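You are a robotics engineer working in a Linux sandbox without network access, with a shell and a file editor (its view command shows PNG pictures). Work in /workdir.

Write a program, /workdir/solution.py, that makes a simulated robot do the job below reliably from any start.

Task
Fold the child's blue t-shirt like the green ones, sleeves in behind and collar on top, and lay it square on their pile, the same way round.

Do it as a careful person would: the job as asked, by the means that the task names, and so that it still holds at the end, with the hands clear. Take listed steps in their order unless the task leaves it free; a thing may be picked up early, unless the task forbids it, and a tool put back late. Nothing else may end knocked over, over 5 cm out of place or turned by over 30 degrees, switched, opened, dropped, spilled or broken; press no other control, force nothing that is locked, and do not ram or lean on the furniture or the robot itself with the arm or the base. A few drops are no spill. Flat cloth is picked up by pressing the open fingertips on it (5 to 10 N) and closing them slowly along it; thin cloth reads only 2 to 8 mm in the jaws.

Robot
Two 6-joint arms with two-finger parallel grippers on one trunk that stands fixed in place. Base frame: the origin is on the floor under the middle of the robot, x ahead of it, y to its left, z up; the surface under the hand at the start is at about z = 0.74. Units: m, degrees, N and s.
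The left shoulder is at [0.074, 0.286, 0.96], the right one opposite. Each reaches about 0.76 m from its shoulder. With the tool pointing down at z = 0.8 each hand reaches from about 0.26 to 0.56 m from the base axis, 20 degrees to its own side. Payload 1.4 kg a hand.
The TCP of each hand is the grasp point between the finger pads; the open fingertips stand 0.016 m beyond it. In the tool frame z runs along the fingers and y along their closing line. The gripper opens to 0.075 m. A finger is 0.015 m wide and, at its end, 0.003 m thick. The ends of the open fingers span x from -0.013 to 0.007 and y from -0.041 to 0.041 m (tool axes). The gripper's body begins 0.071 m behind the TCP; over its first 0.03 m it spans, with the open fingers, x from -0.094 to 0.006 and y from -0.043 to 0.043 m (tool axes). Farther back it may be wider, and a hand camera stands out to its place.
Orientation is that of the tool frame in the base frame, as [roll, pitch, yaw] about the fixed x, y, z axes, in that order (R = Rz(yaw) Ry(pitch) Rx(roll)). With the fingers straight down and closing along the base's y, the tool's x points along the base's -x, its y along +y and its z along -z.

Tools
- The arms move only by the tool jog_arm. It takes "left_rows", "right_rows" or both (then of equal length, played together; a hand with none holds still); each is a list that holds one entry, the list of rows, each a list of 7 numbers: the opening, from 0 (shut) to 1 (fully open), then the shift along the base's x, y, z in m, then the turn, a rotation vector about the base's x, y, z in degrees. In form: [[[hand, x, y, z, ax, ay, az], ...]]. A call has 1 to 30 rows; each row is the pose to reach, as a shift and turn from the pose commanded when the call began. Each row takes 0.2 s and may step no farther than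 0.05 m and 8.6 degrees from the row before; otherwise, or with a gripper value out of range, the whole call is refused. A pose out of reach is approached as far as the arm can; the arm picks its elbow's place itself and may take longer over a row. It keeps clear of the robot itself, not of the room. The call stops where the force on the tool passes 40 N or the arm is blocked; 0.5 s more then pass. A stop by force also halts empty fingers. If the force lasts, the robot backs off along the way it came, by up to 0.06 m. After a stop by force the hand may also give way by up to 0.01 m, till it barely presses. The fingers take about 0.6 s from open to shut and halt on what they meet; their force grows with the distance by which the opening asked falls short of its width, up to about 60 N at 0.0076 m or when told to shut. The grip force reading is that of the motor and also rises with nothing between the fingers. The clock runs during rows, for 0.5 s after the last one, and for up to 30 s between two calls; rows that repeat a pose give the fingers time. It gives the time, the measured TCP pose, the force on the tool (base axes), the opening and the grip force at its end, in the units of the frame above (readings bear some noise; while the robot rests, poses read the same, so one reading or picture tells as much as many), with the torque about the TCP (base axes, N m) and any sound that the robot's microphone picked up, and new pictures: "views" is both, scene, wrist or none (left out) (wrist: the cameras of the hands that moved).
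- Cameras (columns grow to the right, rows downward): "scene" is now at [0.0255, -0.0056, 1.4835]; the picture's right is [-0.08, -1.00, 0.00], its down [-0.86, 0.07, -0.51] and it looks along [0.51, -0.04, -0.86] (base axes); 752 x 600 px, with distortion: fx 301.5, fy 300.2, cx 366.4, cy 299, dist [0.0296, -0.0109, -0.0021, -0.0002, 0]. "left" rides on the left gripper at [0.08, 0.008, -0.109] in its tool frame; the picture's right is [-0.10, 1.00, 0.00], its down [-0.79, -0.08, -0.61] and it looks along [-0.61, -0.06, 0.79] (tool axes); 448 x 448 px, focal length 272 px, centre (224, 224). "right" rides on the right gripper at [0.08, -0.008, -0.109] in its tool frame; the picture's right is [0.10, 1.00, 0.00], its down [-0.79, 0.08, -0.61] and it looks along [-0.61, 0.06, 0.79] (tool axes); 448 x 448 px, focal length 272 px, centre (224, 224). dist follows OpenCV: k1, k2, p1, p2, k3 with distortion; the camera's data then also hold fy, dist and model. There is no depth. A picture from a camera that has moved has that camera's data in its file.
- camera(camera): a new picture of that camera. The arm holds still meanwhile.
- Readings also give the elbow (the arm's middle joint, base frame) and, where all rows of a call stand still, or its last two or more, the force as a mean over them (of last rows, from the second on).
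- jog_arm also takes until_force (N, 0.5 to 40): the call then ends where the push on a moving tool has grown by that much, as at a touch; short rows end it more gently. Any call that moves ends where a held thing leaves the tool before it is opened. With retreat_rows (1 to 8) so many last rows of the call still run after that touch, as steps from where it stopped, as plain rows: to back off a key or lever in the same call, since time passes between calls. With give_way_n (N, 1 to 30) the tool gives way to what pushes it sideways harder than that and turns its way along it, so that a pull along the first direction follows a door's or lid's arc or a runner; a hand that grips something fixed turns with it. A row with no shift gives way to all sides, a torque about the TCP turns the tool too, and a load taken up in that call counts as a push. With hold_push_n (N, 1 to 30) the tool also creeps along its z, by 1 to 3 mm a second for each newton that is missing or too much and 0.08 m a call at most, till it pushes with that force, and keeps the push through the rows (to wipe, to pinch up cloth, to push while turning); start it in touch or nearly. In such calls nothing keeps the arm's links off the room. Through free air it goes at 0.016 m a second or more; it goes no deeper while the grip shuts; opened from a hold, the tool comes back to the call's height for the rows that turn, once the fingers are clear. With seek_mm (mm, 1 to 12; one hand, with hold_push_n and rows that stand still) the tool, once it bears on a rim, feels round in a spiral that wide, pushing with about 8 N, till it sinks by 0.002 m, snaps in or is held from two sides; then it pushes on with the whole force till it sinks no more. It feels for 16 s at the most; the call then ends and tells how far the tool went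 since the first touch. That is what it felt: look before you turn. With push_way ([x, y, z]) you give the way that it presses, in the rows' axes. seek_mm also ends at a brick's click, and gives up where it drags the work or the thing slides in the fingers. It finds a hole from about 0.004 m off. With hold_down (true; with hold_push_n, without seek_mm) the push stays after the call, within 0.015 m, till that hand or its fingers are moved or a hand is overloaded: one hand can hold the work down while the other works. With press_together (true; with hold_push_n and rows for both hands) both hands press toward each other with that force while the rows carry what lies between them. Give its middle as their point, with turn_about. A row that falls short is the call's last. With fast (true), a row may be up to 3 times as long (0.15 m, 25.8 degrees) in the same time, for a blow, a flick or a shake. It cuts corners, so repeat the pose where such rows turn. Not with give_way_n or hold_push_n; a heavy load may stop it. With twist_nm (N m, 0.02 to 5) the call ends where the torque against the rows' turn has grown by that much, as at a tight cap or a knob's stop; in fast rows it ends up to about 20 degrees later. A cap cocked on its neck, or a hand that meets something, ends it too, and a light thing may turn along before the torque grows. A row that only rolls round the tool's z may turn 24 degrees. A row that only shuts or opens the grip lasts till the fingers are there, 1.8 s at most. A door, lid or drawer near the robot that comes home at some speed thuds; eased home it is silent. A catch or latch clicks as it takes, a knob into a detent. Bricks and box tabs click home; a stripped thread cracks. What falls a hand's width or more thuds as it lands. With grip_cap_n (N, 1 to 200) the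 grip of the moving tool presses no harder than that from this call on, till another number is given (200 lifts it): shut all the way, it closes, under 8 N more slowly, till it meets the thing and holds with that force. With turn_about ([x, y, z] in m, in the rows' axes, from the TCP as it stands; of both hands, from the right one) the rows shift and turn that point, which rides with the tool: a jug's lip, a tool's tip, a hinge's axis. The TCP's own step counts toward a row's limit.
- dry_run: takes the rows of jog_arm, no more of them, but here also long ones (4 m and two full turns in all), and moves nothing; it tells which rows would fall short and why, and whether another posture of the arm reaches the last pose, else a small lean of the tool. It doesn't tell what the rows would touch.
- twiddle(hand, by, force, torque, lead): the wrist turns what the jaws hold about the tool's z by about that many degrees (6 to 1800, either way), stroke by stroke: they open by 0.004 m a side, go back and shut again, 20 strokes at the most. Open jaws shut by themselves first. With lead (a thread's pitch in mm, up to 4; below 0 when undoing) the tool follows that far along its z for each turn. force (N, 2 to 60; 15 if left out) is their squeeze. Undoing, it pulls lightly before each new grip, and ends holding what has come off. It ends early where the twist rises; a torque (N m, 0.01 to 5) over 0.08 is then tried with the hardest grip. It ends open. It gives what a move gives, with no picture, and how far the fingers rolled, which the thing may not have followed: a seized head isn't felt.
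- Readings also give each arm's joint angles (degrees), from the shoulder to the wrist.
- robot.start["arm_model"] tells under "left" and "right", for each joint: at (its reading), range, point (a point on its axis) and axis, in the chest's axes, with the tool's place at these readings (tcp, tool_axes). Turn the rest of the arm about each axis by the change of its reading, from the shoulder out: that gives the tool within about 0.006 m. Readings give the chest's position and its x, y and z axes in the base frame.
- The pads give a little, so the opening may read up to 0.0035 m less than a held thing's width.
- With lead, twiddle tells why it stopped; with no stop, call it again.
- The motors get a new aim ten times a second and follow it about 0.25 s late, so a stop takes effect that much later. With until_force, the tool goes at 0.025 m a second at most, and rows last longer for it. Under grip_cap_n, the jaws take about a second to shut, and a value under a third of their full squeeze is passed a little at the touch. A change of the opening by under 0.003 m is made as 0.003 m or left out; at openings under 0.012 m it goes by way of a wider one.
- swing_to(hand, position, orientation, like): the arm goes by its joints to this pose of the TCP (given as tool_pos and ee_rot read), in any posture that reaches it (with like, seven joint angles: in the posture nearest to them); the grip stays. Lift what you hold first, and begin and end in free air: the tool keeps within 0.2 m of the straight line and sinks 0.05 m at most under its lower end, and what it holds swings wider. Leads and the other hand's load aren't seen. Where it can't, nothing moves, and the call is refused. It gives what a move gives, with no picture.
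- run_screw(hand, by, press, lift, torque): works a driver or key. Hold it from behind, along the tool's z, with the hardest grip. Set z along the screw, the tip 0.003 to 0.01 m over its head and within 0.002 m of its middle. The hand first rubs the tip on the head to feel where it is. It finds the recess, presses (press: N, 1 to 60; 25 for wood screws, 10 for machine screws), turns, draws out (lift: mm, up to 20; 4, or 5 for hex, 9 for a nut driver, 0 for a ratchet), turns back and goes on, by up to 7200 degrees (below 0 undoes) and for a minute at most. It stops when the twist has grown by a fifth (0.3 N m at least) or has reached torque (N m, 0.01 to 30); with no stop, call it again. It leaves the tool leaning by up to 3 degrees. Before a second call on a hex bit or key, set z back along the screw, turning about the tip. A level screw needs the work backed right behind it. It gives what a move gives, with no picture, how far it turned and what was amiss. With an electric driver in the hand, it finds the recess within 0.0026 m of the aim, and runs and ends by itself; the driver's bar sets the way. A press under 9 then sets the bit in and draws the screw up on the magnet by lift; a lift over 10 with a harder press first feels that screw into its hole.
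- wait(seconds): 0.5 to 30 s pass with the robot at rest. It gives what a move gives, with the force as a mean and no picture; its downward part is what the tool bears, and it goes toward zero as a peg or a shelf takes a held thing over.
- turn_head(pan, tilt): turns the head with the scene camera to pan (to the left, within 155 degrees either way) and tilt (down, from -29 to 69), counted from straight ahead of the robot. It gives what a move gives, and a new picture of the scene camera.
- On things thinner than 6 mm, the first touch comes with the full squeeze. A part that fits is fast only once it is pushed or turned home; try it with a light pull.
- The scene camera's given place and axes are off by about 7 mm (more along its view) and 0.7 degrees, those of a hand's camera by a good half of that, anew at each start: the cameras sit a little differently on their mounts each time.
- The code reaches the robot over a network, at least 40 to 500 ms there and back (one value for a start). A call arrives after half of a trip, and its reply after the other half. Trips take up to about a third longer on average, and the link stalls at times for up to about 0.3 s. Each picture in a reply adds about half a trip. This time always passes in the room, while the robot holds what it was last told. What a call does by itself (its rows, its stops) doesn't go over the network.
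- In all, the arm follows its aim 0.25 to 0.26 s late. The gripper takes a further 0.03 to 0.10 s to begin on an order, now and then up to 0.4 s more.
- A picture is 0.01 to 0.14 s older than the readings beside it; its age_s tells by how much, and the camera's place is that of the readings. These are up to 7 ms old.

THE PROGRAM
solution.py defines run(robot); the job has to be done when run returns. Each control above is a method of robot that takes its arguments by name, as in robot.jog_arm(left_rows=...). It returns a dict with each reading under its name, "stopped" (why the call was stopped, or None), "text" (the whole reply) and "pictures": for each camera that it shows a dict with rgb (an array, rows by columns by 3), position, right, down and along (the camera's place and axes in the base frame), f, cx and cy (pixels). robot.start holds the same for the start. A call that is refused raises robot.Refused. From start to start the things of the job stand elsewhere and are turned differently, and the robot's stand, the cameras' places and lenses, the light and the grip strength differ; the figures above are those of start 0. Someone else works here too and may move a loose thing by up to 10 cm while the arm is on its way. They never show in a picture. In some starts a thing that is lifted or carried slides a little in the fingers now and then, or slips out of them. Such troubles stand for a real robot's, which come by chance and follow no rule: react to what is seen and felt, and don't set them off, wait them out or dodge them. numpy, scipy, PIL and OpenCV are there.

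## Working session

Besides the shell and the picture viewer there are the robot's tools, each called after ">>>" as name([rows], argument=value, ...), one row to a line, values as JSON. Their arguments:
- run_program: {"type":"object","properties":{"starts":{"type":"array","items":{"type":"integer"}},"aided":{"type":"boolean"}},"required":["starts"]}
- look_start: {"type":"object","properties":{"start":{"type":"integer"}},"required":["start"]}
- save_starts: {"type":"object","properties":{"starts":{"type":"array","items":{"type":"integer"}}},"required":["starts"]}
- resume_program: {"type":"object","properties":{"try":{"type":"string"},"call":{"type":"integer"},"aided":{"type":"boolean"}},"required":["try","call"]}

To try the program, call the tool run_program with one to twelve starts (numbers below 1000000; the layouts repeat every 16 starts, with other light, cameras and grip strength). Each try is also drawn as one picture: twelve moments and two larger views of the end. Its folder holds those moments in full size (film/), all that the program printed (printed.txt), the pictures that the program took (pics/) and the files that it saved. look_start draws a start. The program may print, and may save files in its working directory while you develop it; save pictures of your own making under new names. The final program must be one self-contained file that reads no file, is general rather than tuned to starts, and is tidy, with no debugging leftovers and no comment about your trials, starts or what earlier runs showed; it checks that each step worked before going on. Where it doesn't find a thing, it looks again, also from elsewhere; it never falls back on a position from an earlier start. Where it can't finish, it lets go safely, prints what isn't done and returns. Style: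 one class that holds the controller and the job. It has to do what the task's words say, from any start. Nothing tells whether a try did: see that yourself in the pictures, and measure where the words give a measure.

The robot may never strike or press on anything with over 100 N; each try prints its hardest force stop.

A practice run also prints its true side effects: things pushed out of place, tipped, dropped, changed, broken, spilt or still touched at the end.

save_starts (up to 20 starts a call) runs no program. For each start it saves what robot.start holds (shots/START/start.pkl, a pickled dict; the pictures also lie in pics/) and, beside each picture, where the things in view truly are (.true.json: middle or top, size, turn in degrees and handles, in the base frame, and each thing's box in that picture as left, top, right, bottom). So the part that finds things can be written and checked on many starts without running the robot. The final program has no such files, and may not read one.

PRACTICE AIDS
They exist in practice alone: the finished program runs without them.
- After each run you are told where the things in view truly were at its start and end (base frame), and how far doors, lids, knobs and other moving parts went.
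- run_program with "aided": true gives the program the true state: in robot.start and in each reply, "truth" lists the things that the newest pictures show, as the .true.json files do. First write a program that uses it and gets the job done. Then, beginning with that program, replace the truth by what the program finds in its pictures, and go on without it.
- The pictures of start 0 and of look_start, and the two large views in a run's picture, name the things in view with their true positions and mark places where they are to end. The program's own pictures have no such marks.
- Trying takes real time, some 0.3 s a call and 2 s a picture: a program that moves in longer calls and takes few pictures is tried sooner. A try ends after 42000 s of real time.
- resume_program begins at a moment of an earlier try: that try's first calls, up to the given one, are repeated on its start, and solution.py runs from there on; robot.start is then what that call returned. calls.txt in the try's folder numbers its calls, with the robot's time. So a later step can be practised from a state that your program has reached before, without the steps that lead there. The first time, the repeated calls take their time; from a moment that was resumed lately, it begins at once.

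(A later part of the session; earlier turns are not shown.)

```bash
cd /workdir && cat src/a_head.py src/b_arms.py
```

```text
"""Folds the blue t-shirt and lays it on the pile of green ones."""
import itertools
import math
import re
from collections import namedtuple

import cv2
import numpy as np
from scipy.ndimage import map_coordinates
from scipy.optimize import least_squares
from scipy.spatial.transform import Rotation

HANDS = ("left", "right")
SIDE = {"left": 1, "right": -1}
OTHER = {"left": "right", "right": "left"}
ARM_BASE = {"left": np.array([0.06, 0.3]), "right": np.array([0.06, -0.3])}
PLATE = np.array([0.15, 0.41, 0.885])
TABLE = 0.74
PILE_TOP = TABLE + 0.042
UP = np.array([0.0, 0.0, 1.0])
FINGERTIP = np.array([-0.003, 0.0, 0.016])
WRIST = np.array([-0.044, 0.0, -0.1663])
JAW = 0.075
# Balls (tool frame, radius) that cover fingers, gripper body, wrist and hand camera.
HAND_BALLS = np.array([
    [-0.004, 0, 0.004, 0.018], [-0.02, 0, -0.04, 0.04], [-0.044, 0, -0.085, 0.06],
    [-0.044, 0, -0.13, 0.035], [-0.044, 0, -0.166, 0.04], [0.085, 0, -0.112, 0.022],
    [0.04, 0, -0.12, 0.012]])
BODY_CORNERS = np.array([[x, y, -0.071] for x in (-0.094, 0.006) for y in (-0.043, 0.043)])

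# The shirt lying flat, as (toward the hem, across). One half: neck point, sleeve top, sleeve bottom, armpit, hem corner.
HALF_PATTERN = np.array([[-0.21, 0.05], [-0.122, 0.236], [-0.038, 0.197], [-0.045, 0.152], [0.213, 0.15]])
PATTERN = np.r_[HALF_PATTERN, HALF_PATTERN[::-1] * [1, -1], [[-0.195, 0]]]
NECK, SLEEVE, CUFF, ARMPIT, HEM = ([k, 9 - k] for k in range(5))
FOLD_COST = 0.12
HANG = 1.19
# Length and width of a folded shirt, and how far from the middle the sides are folded to give that width.
FOLDED = np.array([0.229, 0.189])
SLEEVE_FOLD = 0.093
HEM_FOLD = 0.089
VIEWS = [(0, 58), (-25, 62), (25, 62), (0, 45)]
# Postures of the left hand, like those of the work, that are shown to the camera: x, y, heading and lean.
POSTURES = [(0.48, 0.45, 10, 0), (0.66, 0.4, -10, 45), (0.66, 0.28, -30, 45), (0.66, 0.25, -60, 50), (0.5, 0.08, -90, 30),
            (0.3, 0.04, -90, 45), (0.48, 0.1, -70, 0), (0.34, 0.24, -10, 0), (0.3, 0.34, -10, 15), (0.54, 0.28, 90, 30)]
TURNS = 10
ATTEMPTS = 5

# The middle of a folded shirt and the bearing of its collar.
Place = namedtuple("Place", "centre heading")


def norm(v):
    return np.linalg.norm(v, axis=-1)


def unit(degrees):
    return np.array([math.cos(math.radians(degrees)), math.sin(math.radians(degrees))])


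def axes(heading):
    """Columns along and across the heading."""
    return np.c_[unit(heading), unit(heading + 90)]


def bearing(v):
    return math.degrees(math.atan2(v[1], v[0]))


def wrap(degrees, period=360):
    return (degrees + period / 2) % period - period / 2


def at(p, z):
    return np.array([p[0], p[1], z])


def turn(axis, degrees):
    return cv2.Rodrigues(np.multiply(axis, math.radians(degrees)))[0]


def tool(heading=0.0, lean=0.0):
    """Fingers down, leant toward the heading and closing across it."""
    return turn(UP, heading) @ turn([0, 1, 0], -lean) @ np.diag([-1.0, 1, -1])


def project(cam, points):
    d = np.asarray(points, float) - cam["position"]
    z = np.maximum(d @ np.array(cam["along"]), 1e-3)
    x, y = d @ np.array(cam["right"]) / z, d @ np.array(cam["down"]) / z
    if "dist" in cam:
        k1, k2, p1, p2, k3 = cam["dist"]
        r2 = np.minimum(x * x + y * y, 4)
        g = 1 + k1 * r2 + k2 * r2 ** 2 + k3 * r2 ** 3
        x, y = (x * g + 2 * p1 * x * y + p2 * (r2 + 2 * x * x),
                y * g + p1 * (r2 + 2 * y * y) + 2 * p2 * x * y)
    return np.stack([cam["cx"] + cam["f"] * x, cam["cy"] + cam.get("fy", cam["f"]) * y], -1)


def on_plane(cam, pixels, z):
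    lens = np.array([[cam["f"], 0, cam["cx"]], [0, cam.get("fy", cam["f"]), cam["cy"]], [0, 0, 1.0]])
    xy = cv2.undistortPoints(np.asarray(pixels, float).reshape(-1, 1, 2), lens,
                             np.array(cam.get("dist", np.zeros(5)), float)).reshape(-1, 2)
    ray = xy[:, :1] * cam["right"] + xy[:, 1:] * cam["down"] + cam["along"]
    length = (z - cam["position"][2]) / np.minimum(ray[:, 2], -0.05)
    return (cam["position"] + ray * length[:, None])[:, :2]


class ShirtFolder:
    """Controller and job."""

    def __init__(self, robot):
        self.robot = robot
        self.reading = robot.start
        self.opening = {hand: 1.0 for hand in HANDS}
        self.joint_error = {hand: np.zeros(6) for hand in HANDS}
        self.camera_error = np.zeros(6)
        self.aim = {hand: self.pose(hand) for hand in HANDS}
        self.table = self.pile = self.home = self.cam = None
        self.origin = self.front = None
        self.heading = 0.0
        self.released = {hand: np.zeros(2) for hand in HANDS}
        self.random = np.random.default_rng(0)

    # ---------------------------------------------------------------- arm model

    @staticmethod
    def azimuth(hand, p):
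        return bearing(np.asarray(p)[:2] - ARM_BASE[hand])

    @staticmethod
    def joints(hand, tip, frame):
        """The six joint angles for a fingertip pose, and how far the arm is stretched."""
        x, y, z = (tip + frame @ (WRIST - FINGERTIP) - at(ARM_BASE[hand], 0.96)).tolist()
        swing = math.atan2(y, x)
        c, s = math.cos(swing), math.sin(swing)
        out, across, up = (np.array([[c, s, 0], [-s, c, 0], [0, 0, 1]]) @ frame).tolist()
        yaw, pitch = math.asin(max(-1, min(1, across[2]))), math.atan2(out[2], -up[2])
        c, s = math.cos(pitch), math.sin(pitch)
        roll = math.atan2(c * out[1] + s * up[1], -c * out[0] - s * up[0])
        r, h = math.hypot(x, y) - 0.02 - 0.074 * s, z + 0.074 * c
        stretch, upper, fore = math.hypot(r, h), 0.264, 0.2522
        d, line = max(0.05, min(stretch, upper + fore - 1e-6)), math.atan2(r, h)
        shoulder = line - math.acos((upper ** 2 + d * d - fore ** 2) / (2 * upper * d))
        elbow = line + math.acos((fore ** 2 + d * d - upper ** 2) / (2 * fore * d)) + 0.2402 - shoulder
        return np.degrees([swing, shoulder, elbow, math.pi - pitch - shoulder - elbow, yaw, roll]), stretch

    def converted(self, hand, pose, way):
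        """A pose as the motors read it turned into the true one (way 1), or the reverse (way -1)."""
        q = self.joints(hand, *pose[:2])[0] + way * self.joint_error[hand]
        slopes, lengths = np.radians([90, q[1], q[1] + q[2], q[1:4].sum()]) - [0, 0, 0.2402, 0], [0.02, 0.264, 0.2522, 0.074]
        frame = tool(q[0], 180 - q[1:4].sum()) @ turn([1, 0, 0], -q[4]) @ turn(UP, q[5])
        wrist = at(ARM_BASE[hand] + np.sin(slopes) @ lengths * unit(q[0]), 0.96 + np.cos(slopes) @ lengths)
        return wrist + frame @ (FINGERTIP - WRIST), frame, *pose[2:]

    def slack(self, hand, tip, frame):
        """About how many degrees a pose lies inside the arm's limits."""
        q, stretch = self.joints(hand, tip, frame)
        q, longest = q - self.joint_error[hand], 0.512 - 0.0007 * max(self.joint_error[hand][2], 0)
        return min((longest - stretch) * 500, 140 - abs(q[0]), 118 - q[1], q[1] + 88, 170 - q[2],
                   88 - abs(q[3]), 80 - abs(q[4]), 118 - abs(q[5]))

    def leant(self, hand, tip, frame, margin=4, heading=None):
        """The frame, leant (outward, or toward a heading) no more than it takes to reach the tip."""
        axis = at(unit((self.azimuth(hand, tip) if heading is None else heading) - 90), 0)
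        best, most = frame, -np.inf
        for lean in sorted(range(-60, 111, 2), key=lambda a: abs(a - 0.1)):
            candidate = turn(axis, lean) @ frame
            slack = self.slack(hand, tip, candidate)
            if slack >= margin:
                return candidate
            if slack > most:
                best, most = candidate, slack
        return best

    def balls(self, hand, tip, frame):
        """Balls that cover the hand and the arm."""
        q, _ = self.joints(hand, tip, frame)
        out = at(unit(q[0]), 0)

        def link(degrees):
            return out * np.sin(np.radians(degrees)) + UP * np.cos(np.radians(degrees))

        shoulder = at(ARM_BASE[hand], 0.96) + 0.02 * out
        elbow = shoulder + 0.264 * link(q[1])
        crook = elbow + 0.06 * link(q[1] + q[2] - 90)
        wrist = crook + 0.245 * link(q[1] + q[2])
        centres = tip + (HAND_BALLS[:, :3] - FINGERTIP) @ frame.T
        arm = [(centres[4] + 0.045 * link(q[1:4].sum() - 90), 0.04), (wrist, 0.048), (elbow, 0.05),
               ((elbow + shoulder) / 2, 0.04)] + [(wrist + (crook - wrist) * k / 4, 0.04) for k in (1, 2, 3, 4)]
        return np.r_[np.c_[centres, HAND_BALLS[:, 3]], [[*centre, radius] for centre, radius in arm]]

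    def clearance(self, poses):
        """The least room between the arms, the robot's mounting plate and the table."""
        left, right = (self.balls(hand, at(tip, max(tip[2], TABLE)), frame)
                       for hand, (tip, frame, *_) in {**self.aim, **poses}.items())
        both = np.r_[left[1:9], right[1:9]]
        arms = (norm(left[:, None, :3] - right[None, :, :3]) - left[:, None, 3] - right[None, :, 3]).min()
        plate = norm(np.maximum(np.abs(both[:, :3] - (PLATE[2] - 0.015) * UP) - at(PLATE, 0.015), 0)) - both[:, 3]
        rear = np.r_[left[4:9], right[4:9]]
        return min(arms - 0.02, plate.min(), (rear[:, 2] - rear[:, 3]).min() - TABLE)

    @staticmethod
    def nudged(tip, frame):
        """A tip in the air, shifted a little where the hand would graze the table or the mounting plate."""
        centres, radii = tip + (HAND_BALLS[2:, :3] - FINGERTIP) @ frame.T, HAND_BALLS[2:, 3]
        apart = norm(np.maximum(np.abs(centres[:, 1:] - [0, PLATE[2] - 0.015]) - [PLATE[1], 0.015], 0))
        ahead = (PLATE[0] + np.sqrt(np.abs(radii ** 2 - apart ** 2)) - centres[:, 0])[apart < radii].max(initial=0)
        up = TABLE - (centres[2:, 2] - radii[2:]).min()
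        return tip + np.clip([ahead, 0, up], 0, 0.02) * (tip[2] > TABLE + 0.005)

    # ---------------------------------------------------------------- moving

    def pose(self, hand):
        """Where the fingertips truly are, and the tool's frame."""
        frame = Rotation.from_euler("xyz", self.reading[hand + "_ee_rot"], degrees=True).as_matrix()
        return self.converted(hand, (self.reading[hand + "_tool_pos"] + frame @ FINGERTIP, frame), 1)

    def tip(self, hand):
        return self.pose(hand)[0]

    def holds(self, hand):
        return self.opening[hand] == 0 and 0.0008 < self.reading[hand + "_gripper_width"] < 0.025

    def between(self, hand, a, b, share):
        """A pose on the way from a to b; big turns go round the way that the wrist can."""
        change = Rotation.from_matrix(b[1] @ a[1].T).as_rotvec(degrees=True)
        if norm(change) > 90:
            ends = [self.joints(hand, *pose[:2])[0][5] for pose in (a, b)]
            middle = self.joints(hand, (a[0] + b[0]) / 2, turn(change, 0.5) @ a[1])[0][5]
            if abs(middle - np.mean(ends)) > 100:
                change *= 1 - 360 / norm(change)
        return a[0] + (b[0] - a[0]) * share, turn(change, share) @ a[1], b[2]

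    def rows(self, ways, step=0.044):
        """Cuts ways, lists of (tip, frame[, opening[, rows]]) for each hand, into reachable rows."""
        def count(a, b, shift, degrees):
            change = np.degrees(Rotation.from_matrix(b[1] @ a[1].T).magnitude())
            return math.ceil(max(norm(b[0] - a[0] - (b[1] - a[1]) @ FINGERTIP) / shift, change / degrees, 1))

        def split(a, b):
            if all(count(self.converted(hand, a[hand], -1), self.converted(hand, b[hand], -1), 0.0495, 8.5) == 1
                   for hand in ways):
                return [b]
            middle = {hand: self.between(hand, a[hand], b[hand], 0.5) for hand in ways}
            return split(a, middle) + split(middle, b)

        rows = [{hand: (*self.aim[hand], self.opening[hand]) for hand in ways}]
        for stage in zip(*ways.values()):
            start, goal, least = rows[-1], {}, 1
            for hand, (tip, frame, *more) in zip(ways, stage):
                opening = more[0] if more and more[0] is not None else start[hand][2]
                goal[hand] = (np.asarray(tip, float), self.leant(hand, tip, frame, 2), opening)
                least = max([least] + more[1:])
            n = max([least] + [count(start[hand], goal[hand], step, 8) for hand in ways])
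            for k in range(1, n + 1):
                row = {}
                for hand in ways:
                    tip, frame, opening = self.between(hand, start[hand], goal[hand], k / n)
                    frame = self.leant(hand, tip, frame, 1)
                    row[hand] = (self.nudged(tip, frame), frame, opening)
                rows += split(rows[-1], row)
        return rows[1:]

    def orders(self, rows):
        """The rows as the robot takes them."""
        orders = {}
        for hand in rows[0]:
            (tip0, frame0), table, last = self.converted(hand, self.aim[hand], -1), [], np.zeros(3)
            for tip, frame, opening in (self.converted(hand, row[hand], -1) for row in rows):
                change = Rotation.from_matrix(frame @ frame0.T).as_rotvec(degrees=True)
                last = change * (1 - 360 / norm(change)) if norm(change - last) > 180 else change
                table.append([float(opening), *(tip - tip0 - (frame - frame0) @ FINGERTIP).tolist(), *last.tolist()])
            orders[hand + "_rows"] = [table]
        return orders

    def move(self, ways, step=0.044):
        """Plays the ways, less than half a turn in each call; tells whether the arms got through them."""
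        rows = self.rows(ways, step)
        while rows:
            batch = list(itertools.takewhile(
                lambda row: all(np.trace(row[hand][1] @ self.aim[hand][1].T) > -0.9 for hand in row), rows[:30]))
            orders, rows = self.orders(batch), rows[len(batch):]
            for hand, (tip, frame, opening) in batch[-1].items():
                self.aim[hand], self.opening[hand] = (tip, frame), opening
            self.reading = self.robot.jog_arm(**orders)
            short = re.search(r"out of reach.*?row (\d+)", self.reading["text"])
            if self.reading["stopped"] or short and int(short[1]) < len(batch):
                for hand in ways:
                    self.aim[hand] = self.pose(hand)
                    if (width := self.reading[hand + "_gripper_width"]) > 0.012:
                        self.opening[hand] = min(1.0, width / JAW)
                return False
        return True

    @staticmethod
    def rest_pose(hand):
        return np.array([0.2, 0.55 * SIDE[hand], 0.98]), tool(60 * SIDE[hand], 10)

    def way_to_rest(self, hand, tip, frame):
        high = max(tip[2] + 0.01, 0.87)
        middle, turned, _ = self.between(hand, (at(tip, high), frame, 0), (*self.rest_pose(hand), 0), 0.5)
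        middle[0] = max(middle[0], 0.32)
        return [(at(tip, high), frame), (middle, turned), self.rest_pose(hand)]

    def rest(self, *hands):
        """Takes the hands up and out of the scene camera's view, one by one if they are in each other's way."""
        for group in [hands] + [[hand] for hand in hands] * 2:
            group = [hand for hand in group if norm(self.aim[hand][0] - self.rest_pose(hand)[0]) > 0.03]
            if group:
                self.move({hand: self.way_to_rest(hand, *self.aim[hand]) for hand in group})
        for hand in hands:
            if norm(self.tip(hand) - self.aim[hand][0]) > 0.006:
                self.aim[hand] = self.pose(hand)

    def is_free(self, ways):
        """Whether the arms can follow the ways without meeting the table, the robot or each other."""
        rows = self.rows(ways)
        if any(self.clearance(row) < -0.01 or min(self.slack(hand, *row[hand][:2]) for hand in row) < -1
               for row in rows):
            return False
        stride = math.ceil(len(rows) / 29)
        sample = rows[stride - 1:-1:stride] + rows[-1:]
        try:
            return "fall short" not in self.robot.dry_run(**self.orders(sample))["text"]
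        except self.robot.Refused:
            return False

    def grips(self, hand, p, closing, heading):
        """Poses that pinch at p with level fingertips, with their costs, best first.

        The jaws should close along the first bearing, and the hand should have the heading.
        """
        tip, found = at(p, TABLE), []
        for way, lean in itertools.product(self.azimuth(hand, p) + np.arange(-110, 111, 10), (0, 24)):
            frame = self.leant(hand, tip + 0.02 * UP, tool(way, lean), 5, way)
            camera = tip + frame @ (HAND_BALLS[5, :3] - FINGERTIP)
            if self.slack(hand, tip, frame) > 2 and camera[2] - HAND_BALLS[5, 3] > TABLE + 0.003:
                cost = abs(wrap(way + 90 - closing, 180)) + 0.3 * abs(wrap(way - heading)) + 40 * (1 + frame[2, 2])
                found.append((cost, (tip, frame)))
        return sorted(found, key=lambda grip: grip[0])

    def way_to(self, hand, tip, frame, opening):
        near, turned, _ = self.between(hand, (*self.aim[hand], opening), (tip, frame, opening), 0.8)
        middle, halfway, _ = self.between(hand, (*self.aim[hand], opening), (tip, frame, opening), 0.45)
        high = max(0.89, tip[2] + 0.1)
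        return [(np.maximum(middle, [0.32, -1, high]), halfway, opening),
                (np.maximum(near, [min(0.28, tip[0]), -1, high]), turned),
                (tip + 0.07 * UP, frame), (tip + 0.02 * UP, frame)]

    def pressed(self, hand, tip, push):
        """Where to aim so that the soft arm presses on the tip's place with about that force."""
        depth = push * norm(tip[:2] - ARM_BASE[hand]) / 170
        return tip - at(unit(self.azimuth(hand, tip)), 0) * (0.65 * depth + 0.004) + UP * (0.003 - depth)

    def can_pinch(self, poses, then):
        """Whether the hands can pinch at the poses and go on along their ways."""
        return self.is_free({hand: self.way_to(hand, tip, frame, 0.5) + [(self.pressed(hand, tip, 5), frame, None, 3)]
                             + then[hand] for hand, (tip, frame) in poses.items()})

    def pinch(self, poses, opening=0.5, push=5.0):
        """Presses the open fingertips on the cloth and shuts them slowly along it; tells whether all hands hold."""
        ways = {hand: self.way_to(hand, tip, frame, opening) for hand, (tip, frame) in poses.items()}
        if not self.move(ways) or self.has_moved(self.blue):
            return False
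        for hand, (tip, frame) in poses.items():
            widths = [opening] * 2 + [opening * max(k, 0) / 6 for k in range(6, -2, -1)]
            ways[hand] = [(self.pressed(hand, tip, 0), frame)] + [
                (self.pressed(hand, tip, push) + 0.0025 * UP * (k % 2), frame, width) for k, width in enumerate(widths)]
        return self.move(ways) and all(map(self.holds, poses))

    def carry(self, ways, step=0.044):
        """Moves what the hands hold; tells whether they got through with it."""
        return self.move(ways, step) and all(map(self.holds, ways))

    def let_go(self, sweeps, opening=0.22):
        """Opens a little, strokes the cloth's edge flat along each hand's sweep and goes to rest."""
        ways = {}
        for hand, sweep in sweeps.items():
            tip, frame = self.aim[hand]
            end = tip + at(sweep, 0.002)
            ways[hand] = [(tip, frame, opening, 2), (end, frame, None, 2)] + self.way_to_rest(hand, end, frame)
            self.released[hand] = tip[:2]
        self.move(ways)
        self.rest(*sweeps)
```

```bash
cd /workdir && cat src/c_sight.py src/d_fit.py
```

```text
    # ---------------------------------------------------------------- seeing

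    @staticmethod
    def corrected(cam, error):
        twist = Rotation.from_rotvec(error[3:]).as_matrix()
        return dict(cam, position=cam["position"] + error[:3],
                    **{axis: twist @ cam[axis] for axis in ("right", "down", "along")})

    def look(self):
        return self.corrected(self.robot.camera(camera="scene")["pictures"]["scene"], self.camera_error)

    @staticmethod
    def channels(cam):
        return np.moveaxis(cv2.GaussianBlur(cam["rgb"].astype(np.float32), (0, 0), 0.7), 2, 0)

    def blue(self, cam):
        r, g, b = self.channels(cam)
        return (b - r > np.minimum(0.12 * (b + r) + 3, 24)) & (b > g)

    def green(self, cam):
        r, g, b = self.channels(cam)
        mask = (g - r > 0.07 * (g + r) + 2) & (g - b > 0.07 * (g + b) + 2)
        return cv2.morphologyEx(mask.astype(np.uint8), cv2.MORPH_OPEN, np.ones((3, 3), np.uint8)) > 0

    @staticmethod
    def behind_plate(cam, points):
        """Which places on the table the robot's mounting plate hides."""
        eye = np.asarray(cam["position"])
        crossing = eye[:2] + (points - eye[:2]) * (eye[2] - PLATE[2]) / (eye[2] - TABLE)
        return (np.abs(crossing) < PLATE[:2] + 0.015).all(axis=-1)

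    @staticmethod
    def contour(mask):
        """The border of the largest patch in pixels, or None."""
        found, _ = cv2.findContours(mask.astype(np.uint8), cv2.RETR_EXTERNAL, cv2.CHAIN_APPROX_NONE)
        largest = max(found, key=cv2.contourArea, default=None)
        return largest[:, 0] if largest is not None and cv2.contourArea(largest) > 300 else None

    def outline(self, cam, z=TABLE + 0.005):
        border = self.contour(self.blue(cam))
        return None if border is None else on_plane(cam, border, z)

    @staticmethod
    def grid(centre, heading, size, cell):
        along, across = np.meshgrid(*(np.arange(s / 2, -s / 2, -cell) for s in size), indexing="ij")
        return centre + along[..., None] * unit(heading) + across[..., None] * unit(heading + 90)

    def top_view(self, cam, centre, heading, size, z, cell=0.002):
        """The picture as seen from above, with the heading up; size is (length, width)."""
        ground = self.grid(centre, heading, size, cell)
        pixels = project(cam, np.dstack([ground, np.full(ground.shape[:2], z)])).astype(np.float32)
        return cv2.remap(np.ascontiguousarray(cam["rgb"]), pixels[..., 0], pixels[..., 1],
                         cv2.INTER_CUBIC).astype(np.float32)

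    @staticmethod
    def rectangle(points):
        """Centre, heading of the long side, length and width of the rectangle that most points lie on."""
        centre, size, heading = cv2.minAreaRect(points.astype(np.float32))

        def misfit(x):
            local = np.abs((points - x[:2]) @ axes(x[2]))
            return (local - x[3:] / 2).max(axis=1)

        x = least_squares(misfit, [*centre, heading, *size], loss="cauchy", f_scale=0.003,
                          x_scale=[0.01, 0.01, 3, 0.01, 0.01]).x
        if x[3] < x[4]:
            x[2:] = x[2] + 90, x[4], x[3]
        return x[:2], wrap(x[2], 180), x[3], x[4]

    @staticmethod
    def extent(points, heading):
        """Centre, length and width of the box round the points, with half a pixel added on every side."""
        low, high = (points @ axes(heading)).min(axis=0), (points @ axes(heading)).max(axis=0)
        return axes(heading) @ (low + high) / 2, *(high - low + 0.004)

    def find_table(self, cam, inside):
        """The table's near edge as (inward heading, distance from the origin).

        It is the straight step from dark to light that lies nearest to the point inside. Where none shows, the
        table runs on behind the mounting plate.
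        """
        cell, steps = 0.005, []
        for heading in np.arange(-70, 70.1, 1.0):
            window = inside - unit(heading) * 0.26, heading, (0.4, 0.8)
            level = np.log(self.top_view(cam, *window, TABLE, cell).mean(axis=2) + 10)
            seen = ~self.behind_plate(cam, self.grid(*window, cell))[3:]
            step = (np.clip(level[:-3] - level[3:], -0.25, 0.25) * seen).sum(axis=1) / np.maximum(seen.sum(axis=1), 110)
            steps += [(step[k], heading, 0.06 + (k + 1.5) * cell) for k in np.flatnonzero(step > 0.12)]
        if not steps:
            return 0.0, PLATE[0] + 0.05
        nearest = min(gap for _, _, gap in steps)
        _, heading, gap = max(step for step in steps if step[2] < nearest + 0.02)
        return heading, inside @ unit(heading) - gap

    def find_pile(self, cam, expected=None):
        """The place of the green shirts, or None: a box that covers all the green and none of the bare table."""
        green = self.green(cam)
        patches, _ = cv2.findContours(green.astype(np.uint8), cv2.RETR_EXTERNAL, cv2.CHAIN_APPROX_NONE)
        patches = [patch[:, 0] for patch in patches
                   if len(patch) > (20 if expected else 100) and norm(on_plane(cam, patch, TABLE)).max() < 1.1]
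        if not patches:
            return None
        seen = np.concatenate(patches)
        seen = seen[np.linspace(0, len(seen) - 1, 120).astype(int)]
        cloth = cv2.morphologyEx((green | self.blue(cam)).astype(np.uint8), cv2.MORPH_CLOSE, np.ones((5, 5), np.uint8))
        plate = project(cam, PLATE * [[1, 1, 1], [1, -1, 1], [0, -1, 1], [0, 1, 1]])
        cv2.fillPoly(cloth, [plate.astype(np.int32)], 1)
        bare = cv2.distanceTransform(1 - cloth, cv2.DIST_L2, 5)
        ring = self.resample(np.array([[1, 1], [1, -1], [-1, -1], [-1, 1]]) * FOLDED / 2, 60)

        def misfit(x):
            rim = x[:2] + (ring - [0.006, 0]) @ axes(x[2]).T
            pixels = project(cam, [at(p, z) for z in (TABLE + 0.002, PILE_TOP - 0.004) for p in rim])
            hull = cv2.convexHull(pixels.astype(np.float32))
            return np.r_[[max(0, -cv2.pointPolygonTest(hull, pixel, True)) for pixel in seen.tolist()],
                         map_coordinates(bare, pixels.T[::-1], order=1, mode="nearest")]

        def slope(x):
            return np.transpose([(misfit(x + d) - misfit(x - d)) / (2 * d.sum()) for d in np.diag([0.001, 0.001, 0.3])])

        centre, _, heading = cv2.minAreaRect(on_plane(cam, seen, TABLE + 0.03).astype(np.float32))
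        starts = ([[*expected.centre, expected.heading]] if expected else []) + [[*centre, heading + k] for k in (0, 90)]
        fits = [least_squares(misfit, start, slope, loss="soft_l1", f_scale=1.5, x_scale=[0.01, 0.01, 3])
                for start in starts]
        x = min(fits, key=lambda fit: fit.cost - (30 if expected and fit is fits[0] else 0)).x
        if expected:
            wrong_way = abs(wrap(x[2] - expected.heading)) > 90
        else:
            view = self.top_view(cam, x[:2], x[2], (FOLDED[0] - 0.06, 0.11), PILE_TOP - 0.01)[..., 1]
            detail = np.abs(cv2.GaussianBlur(view, (0, 0), 1.5) - cv2.GaussianBlur(view, (0, 0), 5))
            wrong_way = detail[-25:].mean() > detail[:25].mean()
        return Place(x[:2] - 0.012 * wrong_way * unit(x[2]), wrap(x[2] + 180 * wrong_way + 1.5))

    def survey(self, z=TABLE + 0.005):
        """Looks with the hands at rest; gives the shirt's outline."""
        self.rest(*HANDS)
        self.cam = self.look()
        return self.outline(self.cam, z)

    def has_moved(self, colour):
        """Whether the colour now shows where it did not at the last survey."""
        before = cv2.dilate(colour(self.cam).astype(np.uint8), np.ones((9, 9), np.uint8))
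        return np.count_nonzero(colour(self.look()) & (before == 0)) > 250

    def shows_print(self, cam):
        """Whether there is a light picture within the blue."""
        blue = self.blue(cam)
        border = self.contour(blue)
        if border is None:
            return False
        inner = cv2.erode(cv2.fillPoly(np.zeros(blue.shape, np.uint8), [border], 1), np.ones((5, 5), np.uint8)) > 0
        red = self.channels(cam)[0]
        return np.count_nonzero(inner & ~blue & (red > 1.5 * np.median(red[blue]))) > 40

    @staticmethod
    def pointing(cam, tip, frame):
        """The fingertips' pixel and the way that they point in the picture."""
        way = project(cam, tip) - project(cam, tip - 0.04 * frame[:, 2])
        return project(cam, tip), way / norm(way)

    def stands_out(self, hand, tip, frame):
        """Whether the camera would see the fingertips well ahead of the rest of the hand."""
        pixel, way = self.pointing(self.cam, tip, frame)
        balls = np.r_[self.balls(hand, tip, frame)[2:], np.c_[tip + (BODY_CORNERS - FINGERTIP) @ frame.T, [0.008] * 4]]
        offsets = (project(self.cam, balls[:, :3]) - pixel) * norm(tip - self.cam["position"]) / self.cam["f"]
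        return ((norm(offsets) > balls[:, 3] + 0.09) | (offsets @ way < -balls[:, 3])).all()

    def find_fingertips(self, cam, tip, frame):
        """The shut fingertips' foremost point in the tool frame and its pixel, or None; the last survey is the backdrop."""
        expected, way = self.pointing(cam, tip, frame)
        grid = np.stack(np.meshgrid(*(c + np.arange(-24, 24.1, 0.25) for c in expected)), -1).astype(np.float32)
        ratio = cam["rgb"].max(axis=2).astype(np.float32) / np.maximum(self.cam["rgb"].max(axis=2), 1)
        shade = cv2.remap(ratio, grid[..., 0], grid[..., 1], cv2.INTER_LINEAR)
        dark, light = np.percentile(shade, [2, 70])
        mask = (shade < (dark + light) / 2) & (norm(grid - expected) < 24)
        count, labels = cv2.connectedComponents(mask.astype(np.uint8))
        if count < 2 or dark > 0.6 * light:
            return None
        shank = norm(grid - expected + 12 * way) < 12
        pixels = grid[labels == max(range(1, count), key=lambda k: np.count_nonzero(shank & (labels == k)))]
        corner = np.clip((project(cam, tip + 0.006 * frame[:, 0]) - expected) @ way, -1, 1)
        return np.array([0.006 * corner, 0, -0.003]), pixels[pixels @ way > (pixels @ way).max() - 1.5].mean(axis=0)

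    def show_hand(self, hand):
        """Shows the fingertips to the scene camera before a plain backdrop; gives poses, points and pixels."""
        level = self.cam["rgb"].max(axis=2)
        plain = (level > 0.55 * np.median(level)) & ~self.blue(self.cam) & ~self.green(self.cam)
        plain = cv2.erode(plain.astype(np.uint8), np.ones((25, 25), np.uint8))
        shifts, seen = sorted(np.mgrid[-8:9, -8:9].reshape(2, -1).T * 0.025, key=norm), []
        for x, y, heading, lean in POSTURES:
            for tip in (at(shift + [x, y * SIDE[hand]], 0.85) for shift in shifts):
                if tip[0] < 0.27 or not map_coordinates(plain, project(self.cam, tip)[::-1, None], order=0)[0]:
                    continue
                pose = tip, self.leant(hand, tip, tool(heading * SIDE[hand], lean))
                way = {hand: [(*pose, 0.0), (*pose, 0.0, 2)]}
                if self.slack(hand, *pose) > 3 and self.stands_out(hand, *pose) and self.is_free(way):
                    if self.move(way) and (found := self.find_fingertips(self.look(), *self.pose(hand))):
                        seen.append((self.pose(hand), *found))
                    break
        self.rest(hand)
        return seen

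    def calibrate(self):
        """Fits the scene camera's mounting error and the errors of the joints' readings."""
        seen = {hand: self.show_hand(hand) for hand in HANDS}

        def misfit(x):
            self.camera_error, self.joint_error = x[:6], dict(zip(HANDS, x[6:].reshape(2, 6)))
            cam, parts = self.corrected(self.cam, x[:6]), [x / ([0.007] * 3 + [0.01] * 3 + [3, 3, 5, 8, 4, 4] * 2)]
            for hand in HANDS:
                for pose, point, pixel in seen[hand]:
                    tip, frame = self.converted(hand, pose, 1)
                    parts.append(project(cam, tip + frame @ point) - pixel)
                for tip in (at(ARM_BASE[hand] + [reach, 0], TABLE) for reach in (0.32, 0.42)):
                    parts.append((self.converted(hand, (tip, tool()), 1)[0] - tip) / [0.008, 0.008, 0.0015])
            return np.concatenate(parts)

        x = np.zeros(18)
        for loss in ("soft_l1", "cauchy"):
            x = least_squares(misfit, x, loss=loss, f_scale=2, x_scale=[0.01] * 6 + [1] * 12).x
        misfit(x)
        self.aim = {hand: self.converted(hand, self.aim[hand], 1) for hand in HANDS}
    # ---------------------------------------------------------------- reading the shirt's outline

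    @staticmethod
    def resample(outline, count):
        ring = np.r_[outline, outline[:1]]
        walked = np.r_[0, np.cumsum(norm(np.diff(ring, axis=0)))]
        marks = np.linspace(0, walked[-1], count, endpoint=False)
        return np.c_[np.interp(marks, walked, ring[:, 0]), np.interp(marks, walked, ring[:, 1])]

    @staticmethod
    def distance_field(polygon, cell=0.004, reach=0.6):
        """A function that tells how far points (complex numbers) lie outside the polygon; negative inside."""
        origin, size = polygon.mean(axis=0) - reach, int(2 * reach / cell)
        corners = np.round((polygon - origin) / cell * 16).astype(np.int32)
        mask = cv2.fillPoly(np.zeros((size, size), np.uint8), [corners], 1, shift=4)
        field = (cv2.distanceTransform(1 - mask, cv2.DIST_L2, 5) - cv2.distanceTransform(mask, cv2.DIST_L2, 5)
                 + mask) * np.float32(cell)
        shift = np.complex64(complex(*(origin - cell / 2)))

        def distance(points):
            index = (points - shift) * np.float32(1 / cell)
            return field[np.clip(index.imag, 0, size - 1).astype(np.int32),
                         np.clip(index.real, 0, size - 1).astype(np.int32)]
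        return distance

    def explain(self, outline, folds):
        """Ways in which the pattern, folded so many times, could give the outline: costs and landmarks, best first.

        A guess holds the pattern's place, turn and shrinking, and each fold's direction and offset from the hull.
        """
        middle = outline.mean(axis=0)
        rim = (self.resample(outline - middle, 60) @ [1, 1j]).astype(np.complex64)
        in_pattern, in_outline = self.distance_field(PATTERN), self.distance_field(outline - middle)
        marks = (PATTERN @ [1, 1j]).astype(np.complex64)
        directions = np.exp(1j * np.radians(np.arange(360)))
        support = (((outline - middle) @ [1, 1j])[:, None] / directions).real.max(axis=0).astype(np.float32)

        def judge(x):
            place, spin = x[:, :1] + 1j * x[:, 1:2], np.exp(1j * x[:, 2:3])
            long, wide = 1 - np.abs(x[:, 3:4]), 1 - np.abs(x[:, 4:5])
            lines = [(np.exp(1j * x[:, k:k + 1]), x[:, k + 1:k + 2] + support[
                np.round(np.degrees(x[:, k:k + 1])).astype(int) % 360]) for k in range(5, 5 + 2 * folds, 2)]

            def outside(points, lines):
                if not lines:
                    local = (points - place) * spin.conj()
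                    return in_pattern(local.real / long + 1j * (local.imag / wide))
                normal, offset = lines[-1]
                beyond = (points * normal.conj()).real - offset
                return np.maximum(beyond, np.minimum(outside(points, lines[:-1]),
                                                     outside(points - 2 * beyond * normal, lines[:-1])))

            found = place + spin * (marks.real * long + 1j * (marks.imag * wide))
            for normal, offset in lines:
                found = found - 2 * np.maximum((found * normal.conj()).real - offset, 0) * normal
            cost = (np.log1p((outside(rim, lines) / 0.008) ** 2).mean(axis=1)
                    + 0.3 * np.log1p((np.maximum(in_outline(found), 0) / 0.01) ** 2).mean(axis=1)
                    + 0.1 * ((x[:, 3] / 0.08) ** 2 + (x[:, 4] / 0.14) ** 2) + FOLD_COST * folds)
            return cost, found

        random = np.random.default_rng(0)
        count = (1500, 6000, 14000, 14000)[folds]
        hull = cv2.convexHull(outline.astype(np.float32))[:, 0] @ [1, 1j]
        sides = np.roll(hull, -1) - hull
        x = np.zeros((count, 5 + 2 * folds), np.float32)
        x[:, :2] = random.normal(0, 0.06 if folds else 0.02, (count, 2))
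        x[:, 2] = random.uniform(0, 2 * np.pi, count)
        x[:, 5::2] = random.choice(np.angle(sides / 1j), (count, folds), p=np.abs(sides) / np.abs(sides).sum())
        spread = np.array([0.02, 0.02, 0.12, 0.03, 0.04] + [0.08, 0.005] * folds, np.float32)
        cost = judge(x)[0]
        for keep, rounds, size in ((count // 4, 8, 1.2), (count // 12, 25, 0.8), (200, 60, 0.5), (60, 120, 0.2)):
            best = np.argsort(cost)[:keep]
            x, cost = x[best], cost[best]
            for _ in range(rounds):
                step = random.standard_normal(x.shape, np.float32) * (random.random(x.shape) < 0.5)
                trial = x + step * spread * np.float32(size)
                new = judge(trial)[0]
                x[new < cost], cost = trial[new < cost], np.minimum(new, cost)
        cost, found = judge(x[np.argsort(cost)])
        return cost, np.dstack([found.real, found.imag]) + middle

    def guesses(self, outline):
        """Weights and landmarks of the likely ways in which the shirt lies, best first."""
        cost, marks = (np.concatenate(part) for part in zip(*(self.explain(outline, folds) for folds in range(4))))
        best = np.argsort(cost)[:80]
        weights = np.exp((cost.min() - cost[best]) / 0.05)
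        return weights / weights.sum(), marks[best]

    def corners(self, outline):
        """The outline's outward corners, each with the bearing in which it points."""
        ring = self.resample(outline, int(cv2.arcLength(outline.astype(np.float32), True) / 0.004))
        behind, ahead = np.roll(ring, 7, axis=0), np.roll(ring, -7, axis=0)
        chord, bulge = ahead - behind, ring - (ahead + behind) / 2
        outward = np.c_[chord[:, 1], -chord[:, 0]] * np.sign(cv2.contourArea(ring.astype(np.float32), True))
        height = (bulge * outward).sum(axis=1) / np.maximum(norm(chord), 1e-6)
        found = []
        for k in np.argsort(-height):
            if height[k] > 0.005 and all(norm(ring[k] - p) > 0.035 for p, _ in found):
                found.append((ring[k], bearing(outward[k])))
        return found

    def holds_to_try(self, outline):
        """Pairs of corners to hang the shirt from, best first, each with the chance that it is the hem."""
        worth = np.zeros((len(PATTERN), len(PATTERN)))
        for first, second, value in ((HEM, NECK + SLEEVE + CUFF, 0.2), (NECK, SLEEVE + CUFF, 0.3),
                                     ([1, 2], [4, 7, 8], 0.5), ([7, 8], [5], 0.5), ([4], [5], 1.0)):
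            worth[np.ix_(first, second)] = worth[np.ix_(second, first)] = value
        weights, marks = self.guesses(outline)
        weights = weights * np.clip((cv2.contourArea(outline.astype(np.float32)) - 0.035) / 0.03, 0, 1)
        corners, pairs = self.corners(outline), []
        there = [np.exp(-(norm(marks - p) / 0.045) ** 2) for p, _ in corners]
        for (a, at_a), (b, at_b) in itertools.combinations(zip(corners, there), 2):
            span = norm(a[0] - b[0])
            both = at_a[:, :, None] * at_b[:, None, :]
            hem = weights @ np.maximum(both[:, 4, 5], both[:, 5, 4])
            value = weights @ (both * worth).max(axis=(1, 2)) + 0.5 * span + self.random.normal(0, 0.01)
            again = all(min(norm(p - q) for q in self.released.values()) < 0.05 for p, _ in (a, b))
            if span > 0.09:
                pairs.append((value - 0.25 * (again and hem < 0.5), hem, (a, b)))
        return [pair[1:] for pair in sorted(pairs, key=lambda pair: -pair[0])]

    def fit_flat(self, outline):
        """Neck and heading of the shirt lying flat with its collar near, and its flaw: under 1 if smooth and whole."""
        start = PATTERN - [PATTERN[0, 0], 0]
        edge = np.roll(start, -1, axis=0) - start

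        def misfit(x, points):
            along, across = ((points - x[:2]) @ axes(x[2])).T
            offset = np.c_[along / (1 + x[3]), (across - x[5] * along) / (1 + x[4])][:, None] - start
            share = np.clip((offset * edge).sum(axis=2) / norm(edge) ** 2, 0, 1)
            return np.r_[norm(offset - share[..., None] * edge).min(axis=1), 0.1 * x[3:]]

        def fit(points, centre, heading):
            return least_squares(misfit, [*centre, heading, 0, 0, 0], loss="cauchy", f_scale=0.005,
                                 x_scale=[0.01, 0.01, 3, 0.03, 0.03, 0.05], args=[points])

        rim, middle = self.resample(outline, 400), self.extent(outline, self.heading)[0]
        whole = min((fit(rim[::2], middle + axes(self.heading) @ [-0.21, across], self.heading + twist)
                     for twist in (-10, 10) for across in (-0.02, 0.02)), key=lambda result: result.cost).x
        neck = fit(rim[np.argsort(norm(rim - whole[:2]))[:44]], whole[:2], whole[2]).x[:2]
        heading = bearing(whole[:2] + axes(whole[2]) @ [0.33, 0.33 * whole[5]] - neck)
        body = np.log(self.top_view(self.cam, whole[:2] + 0.21 * unit(heading), heading, (0.3, 0.2), TABLE).sum(axis=2) + 1)
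        wrinkles = np.abs(cv2.GaussianBlur(body, (0, 0), 1.5) - cv2.GaussianBlur(body, (0, 0), 6)).mean()
        stray = np.mean(misfit(whole, rim)[:-3] > 0.012)
        return neck, heading, max(wrinkles / 0.022, stray / 0.14, -whole[3] / 0.055, -whole[4] / 0.045,
                                  norm(neck - whole[:2]) / 0.025, norm(neck - self.origin) / 0.07)
```

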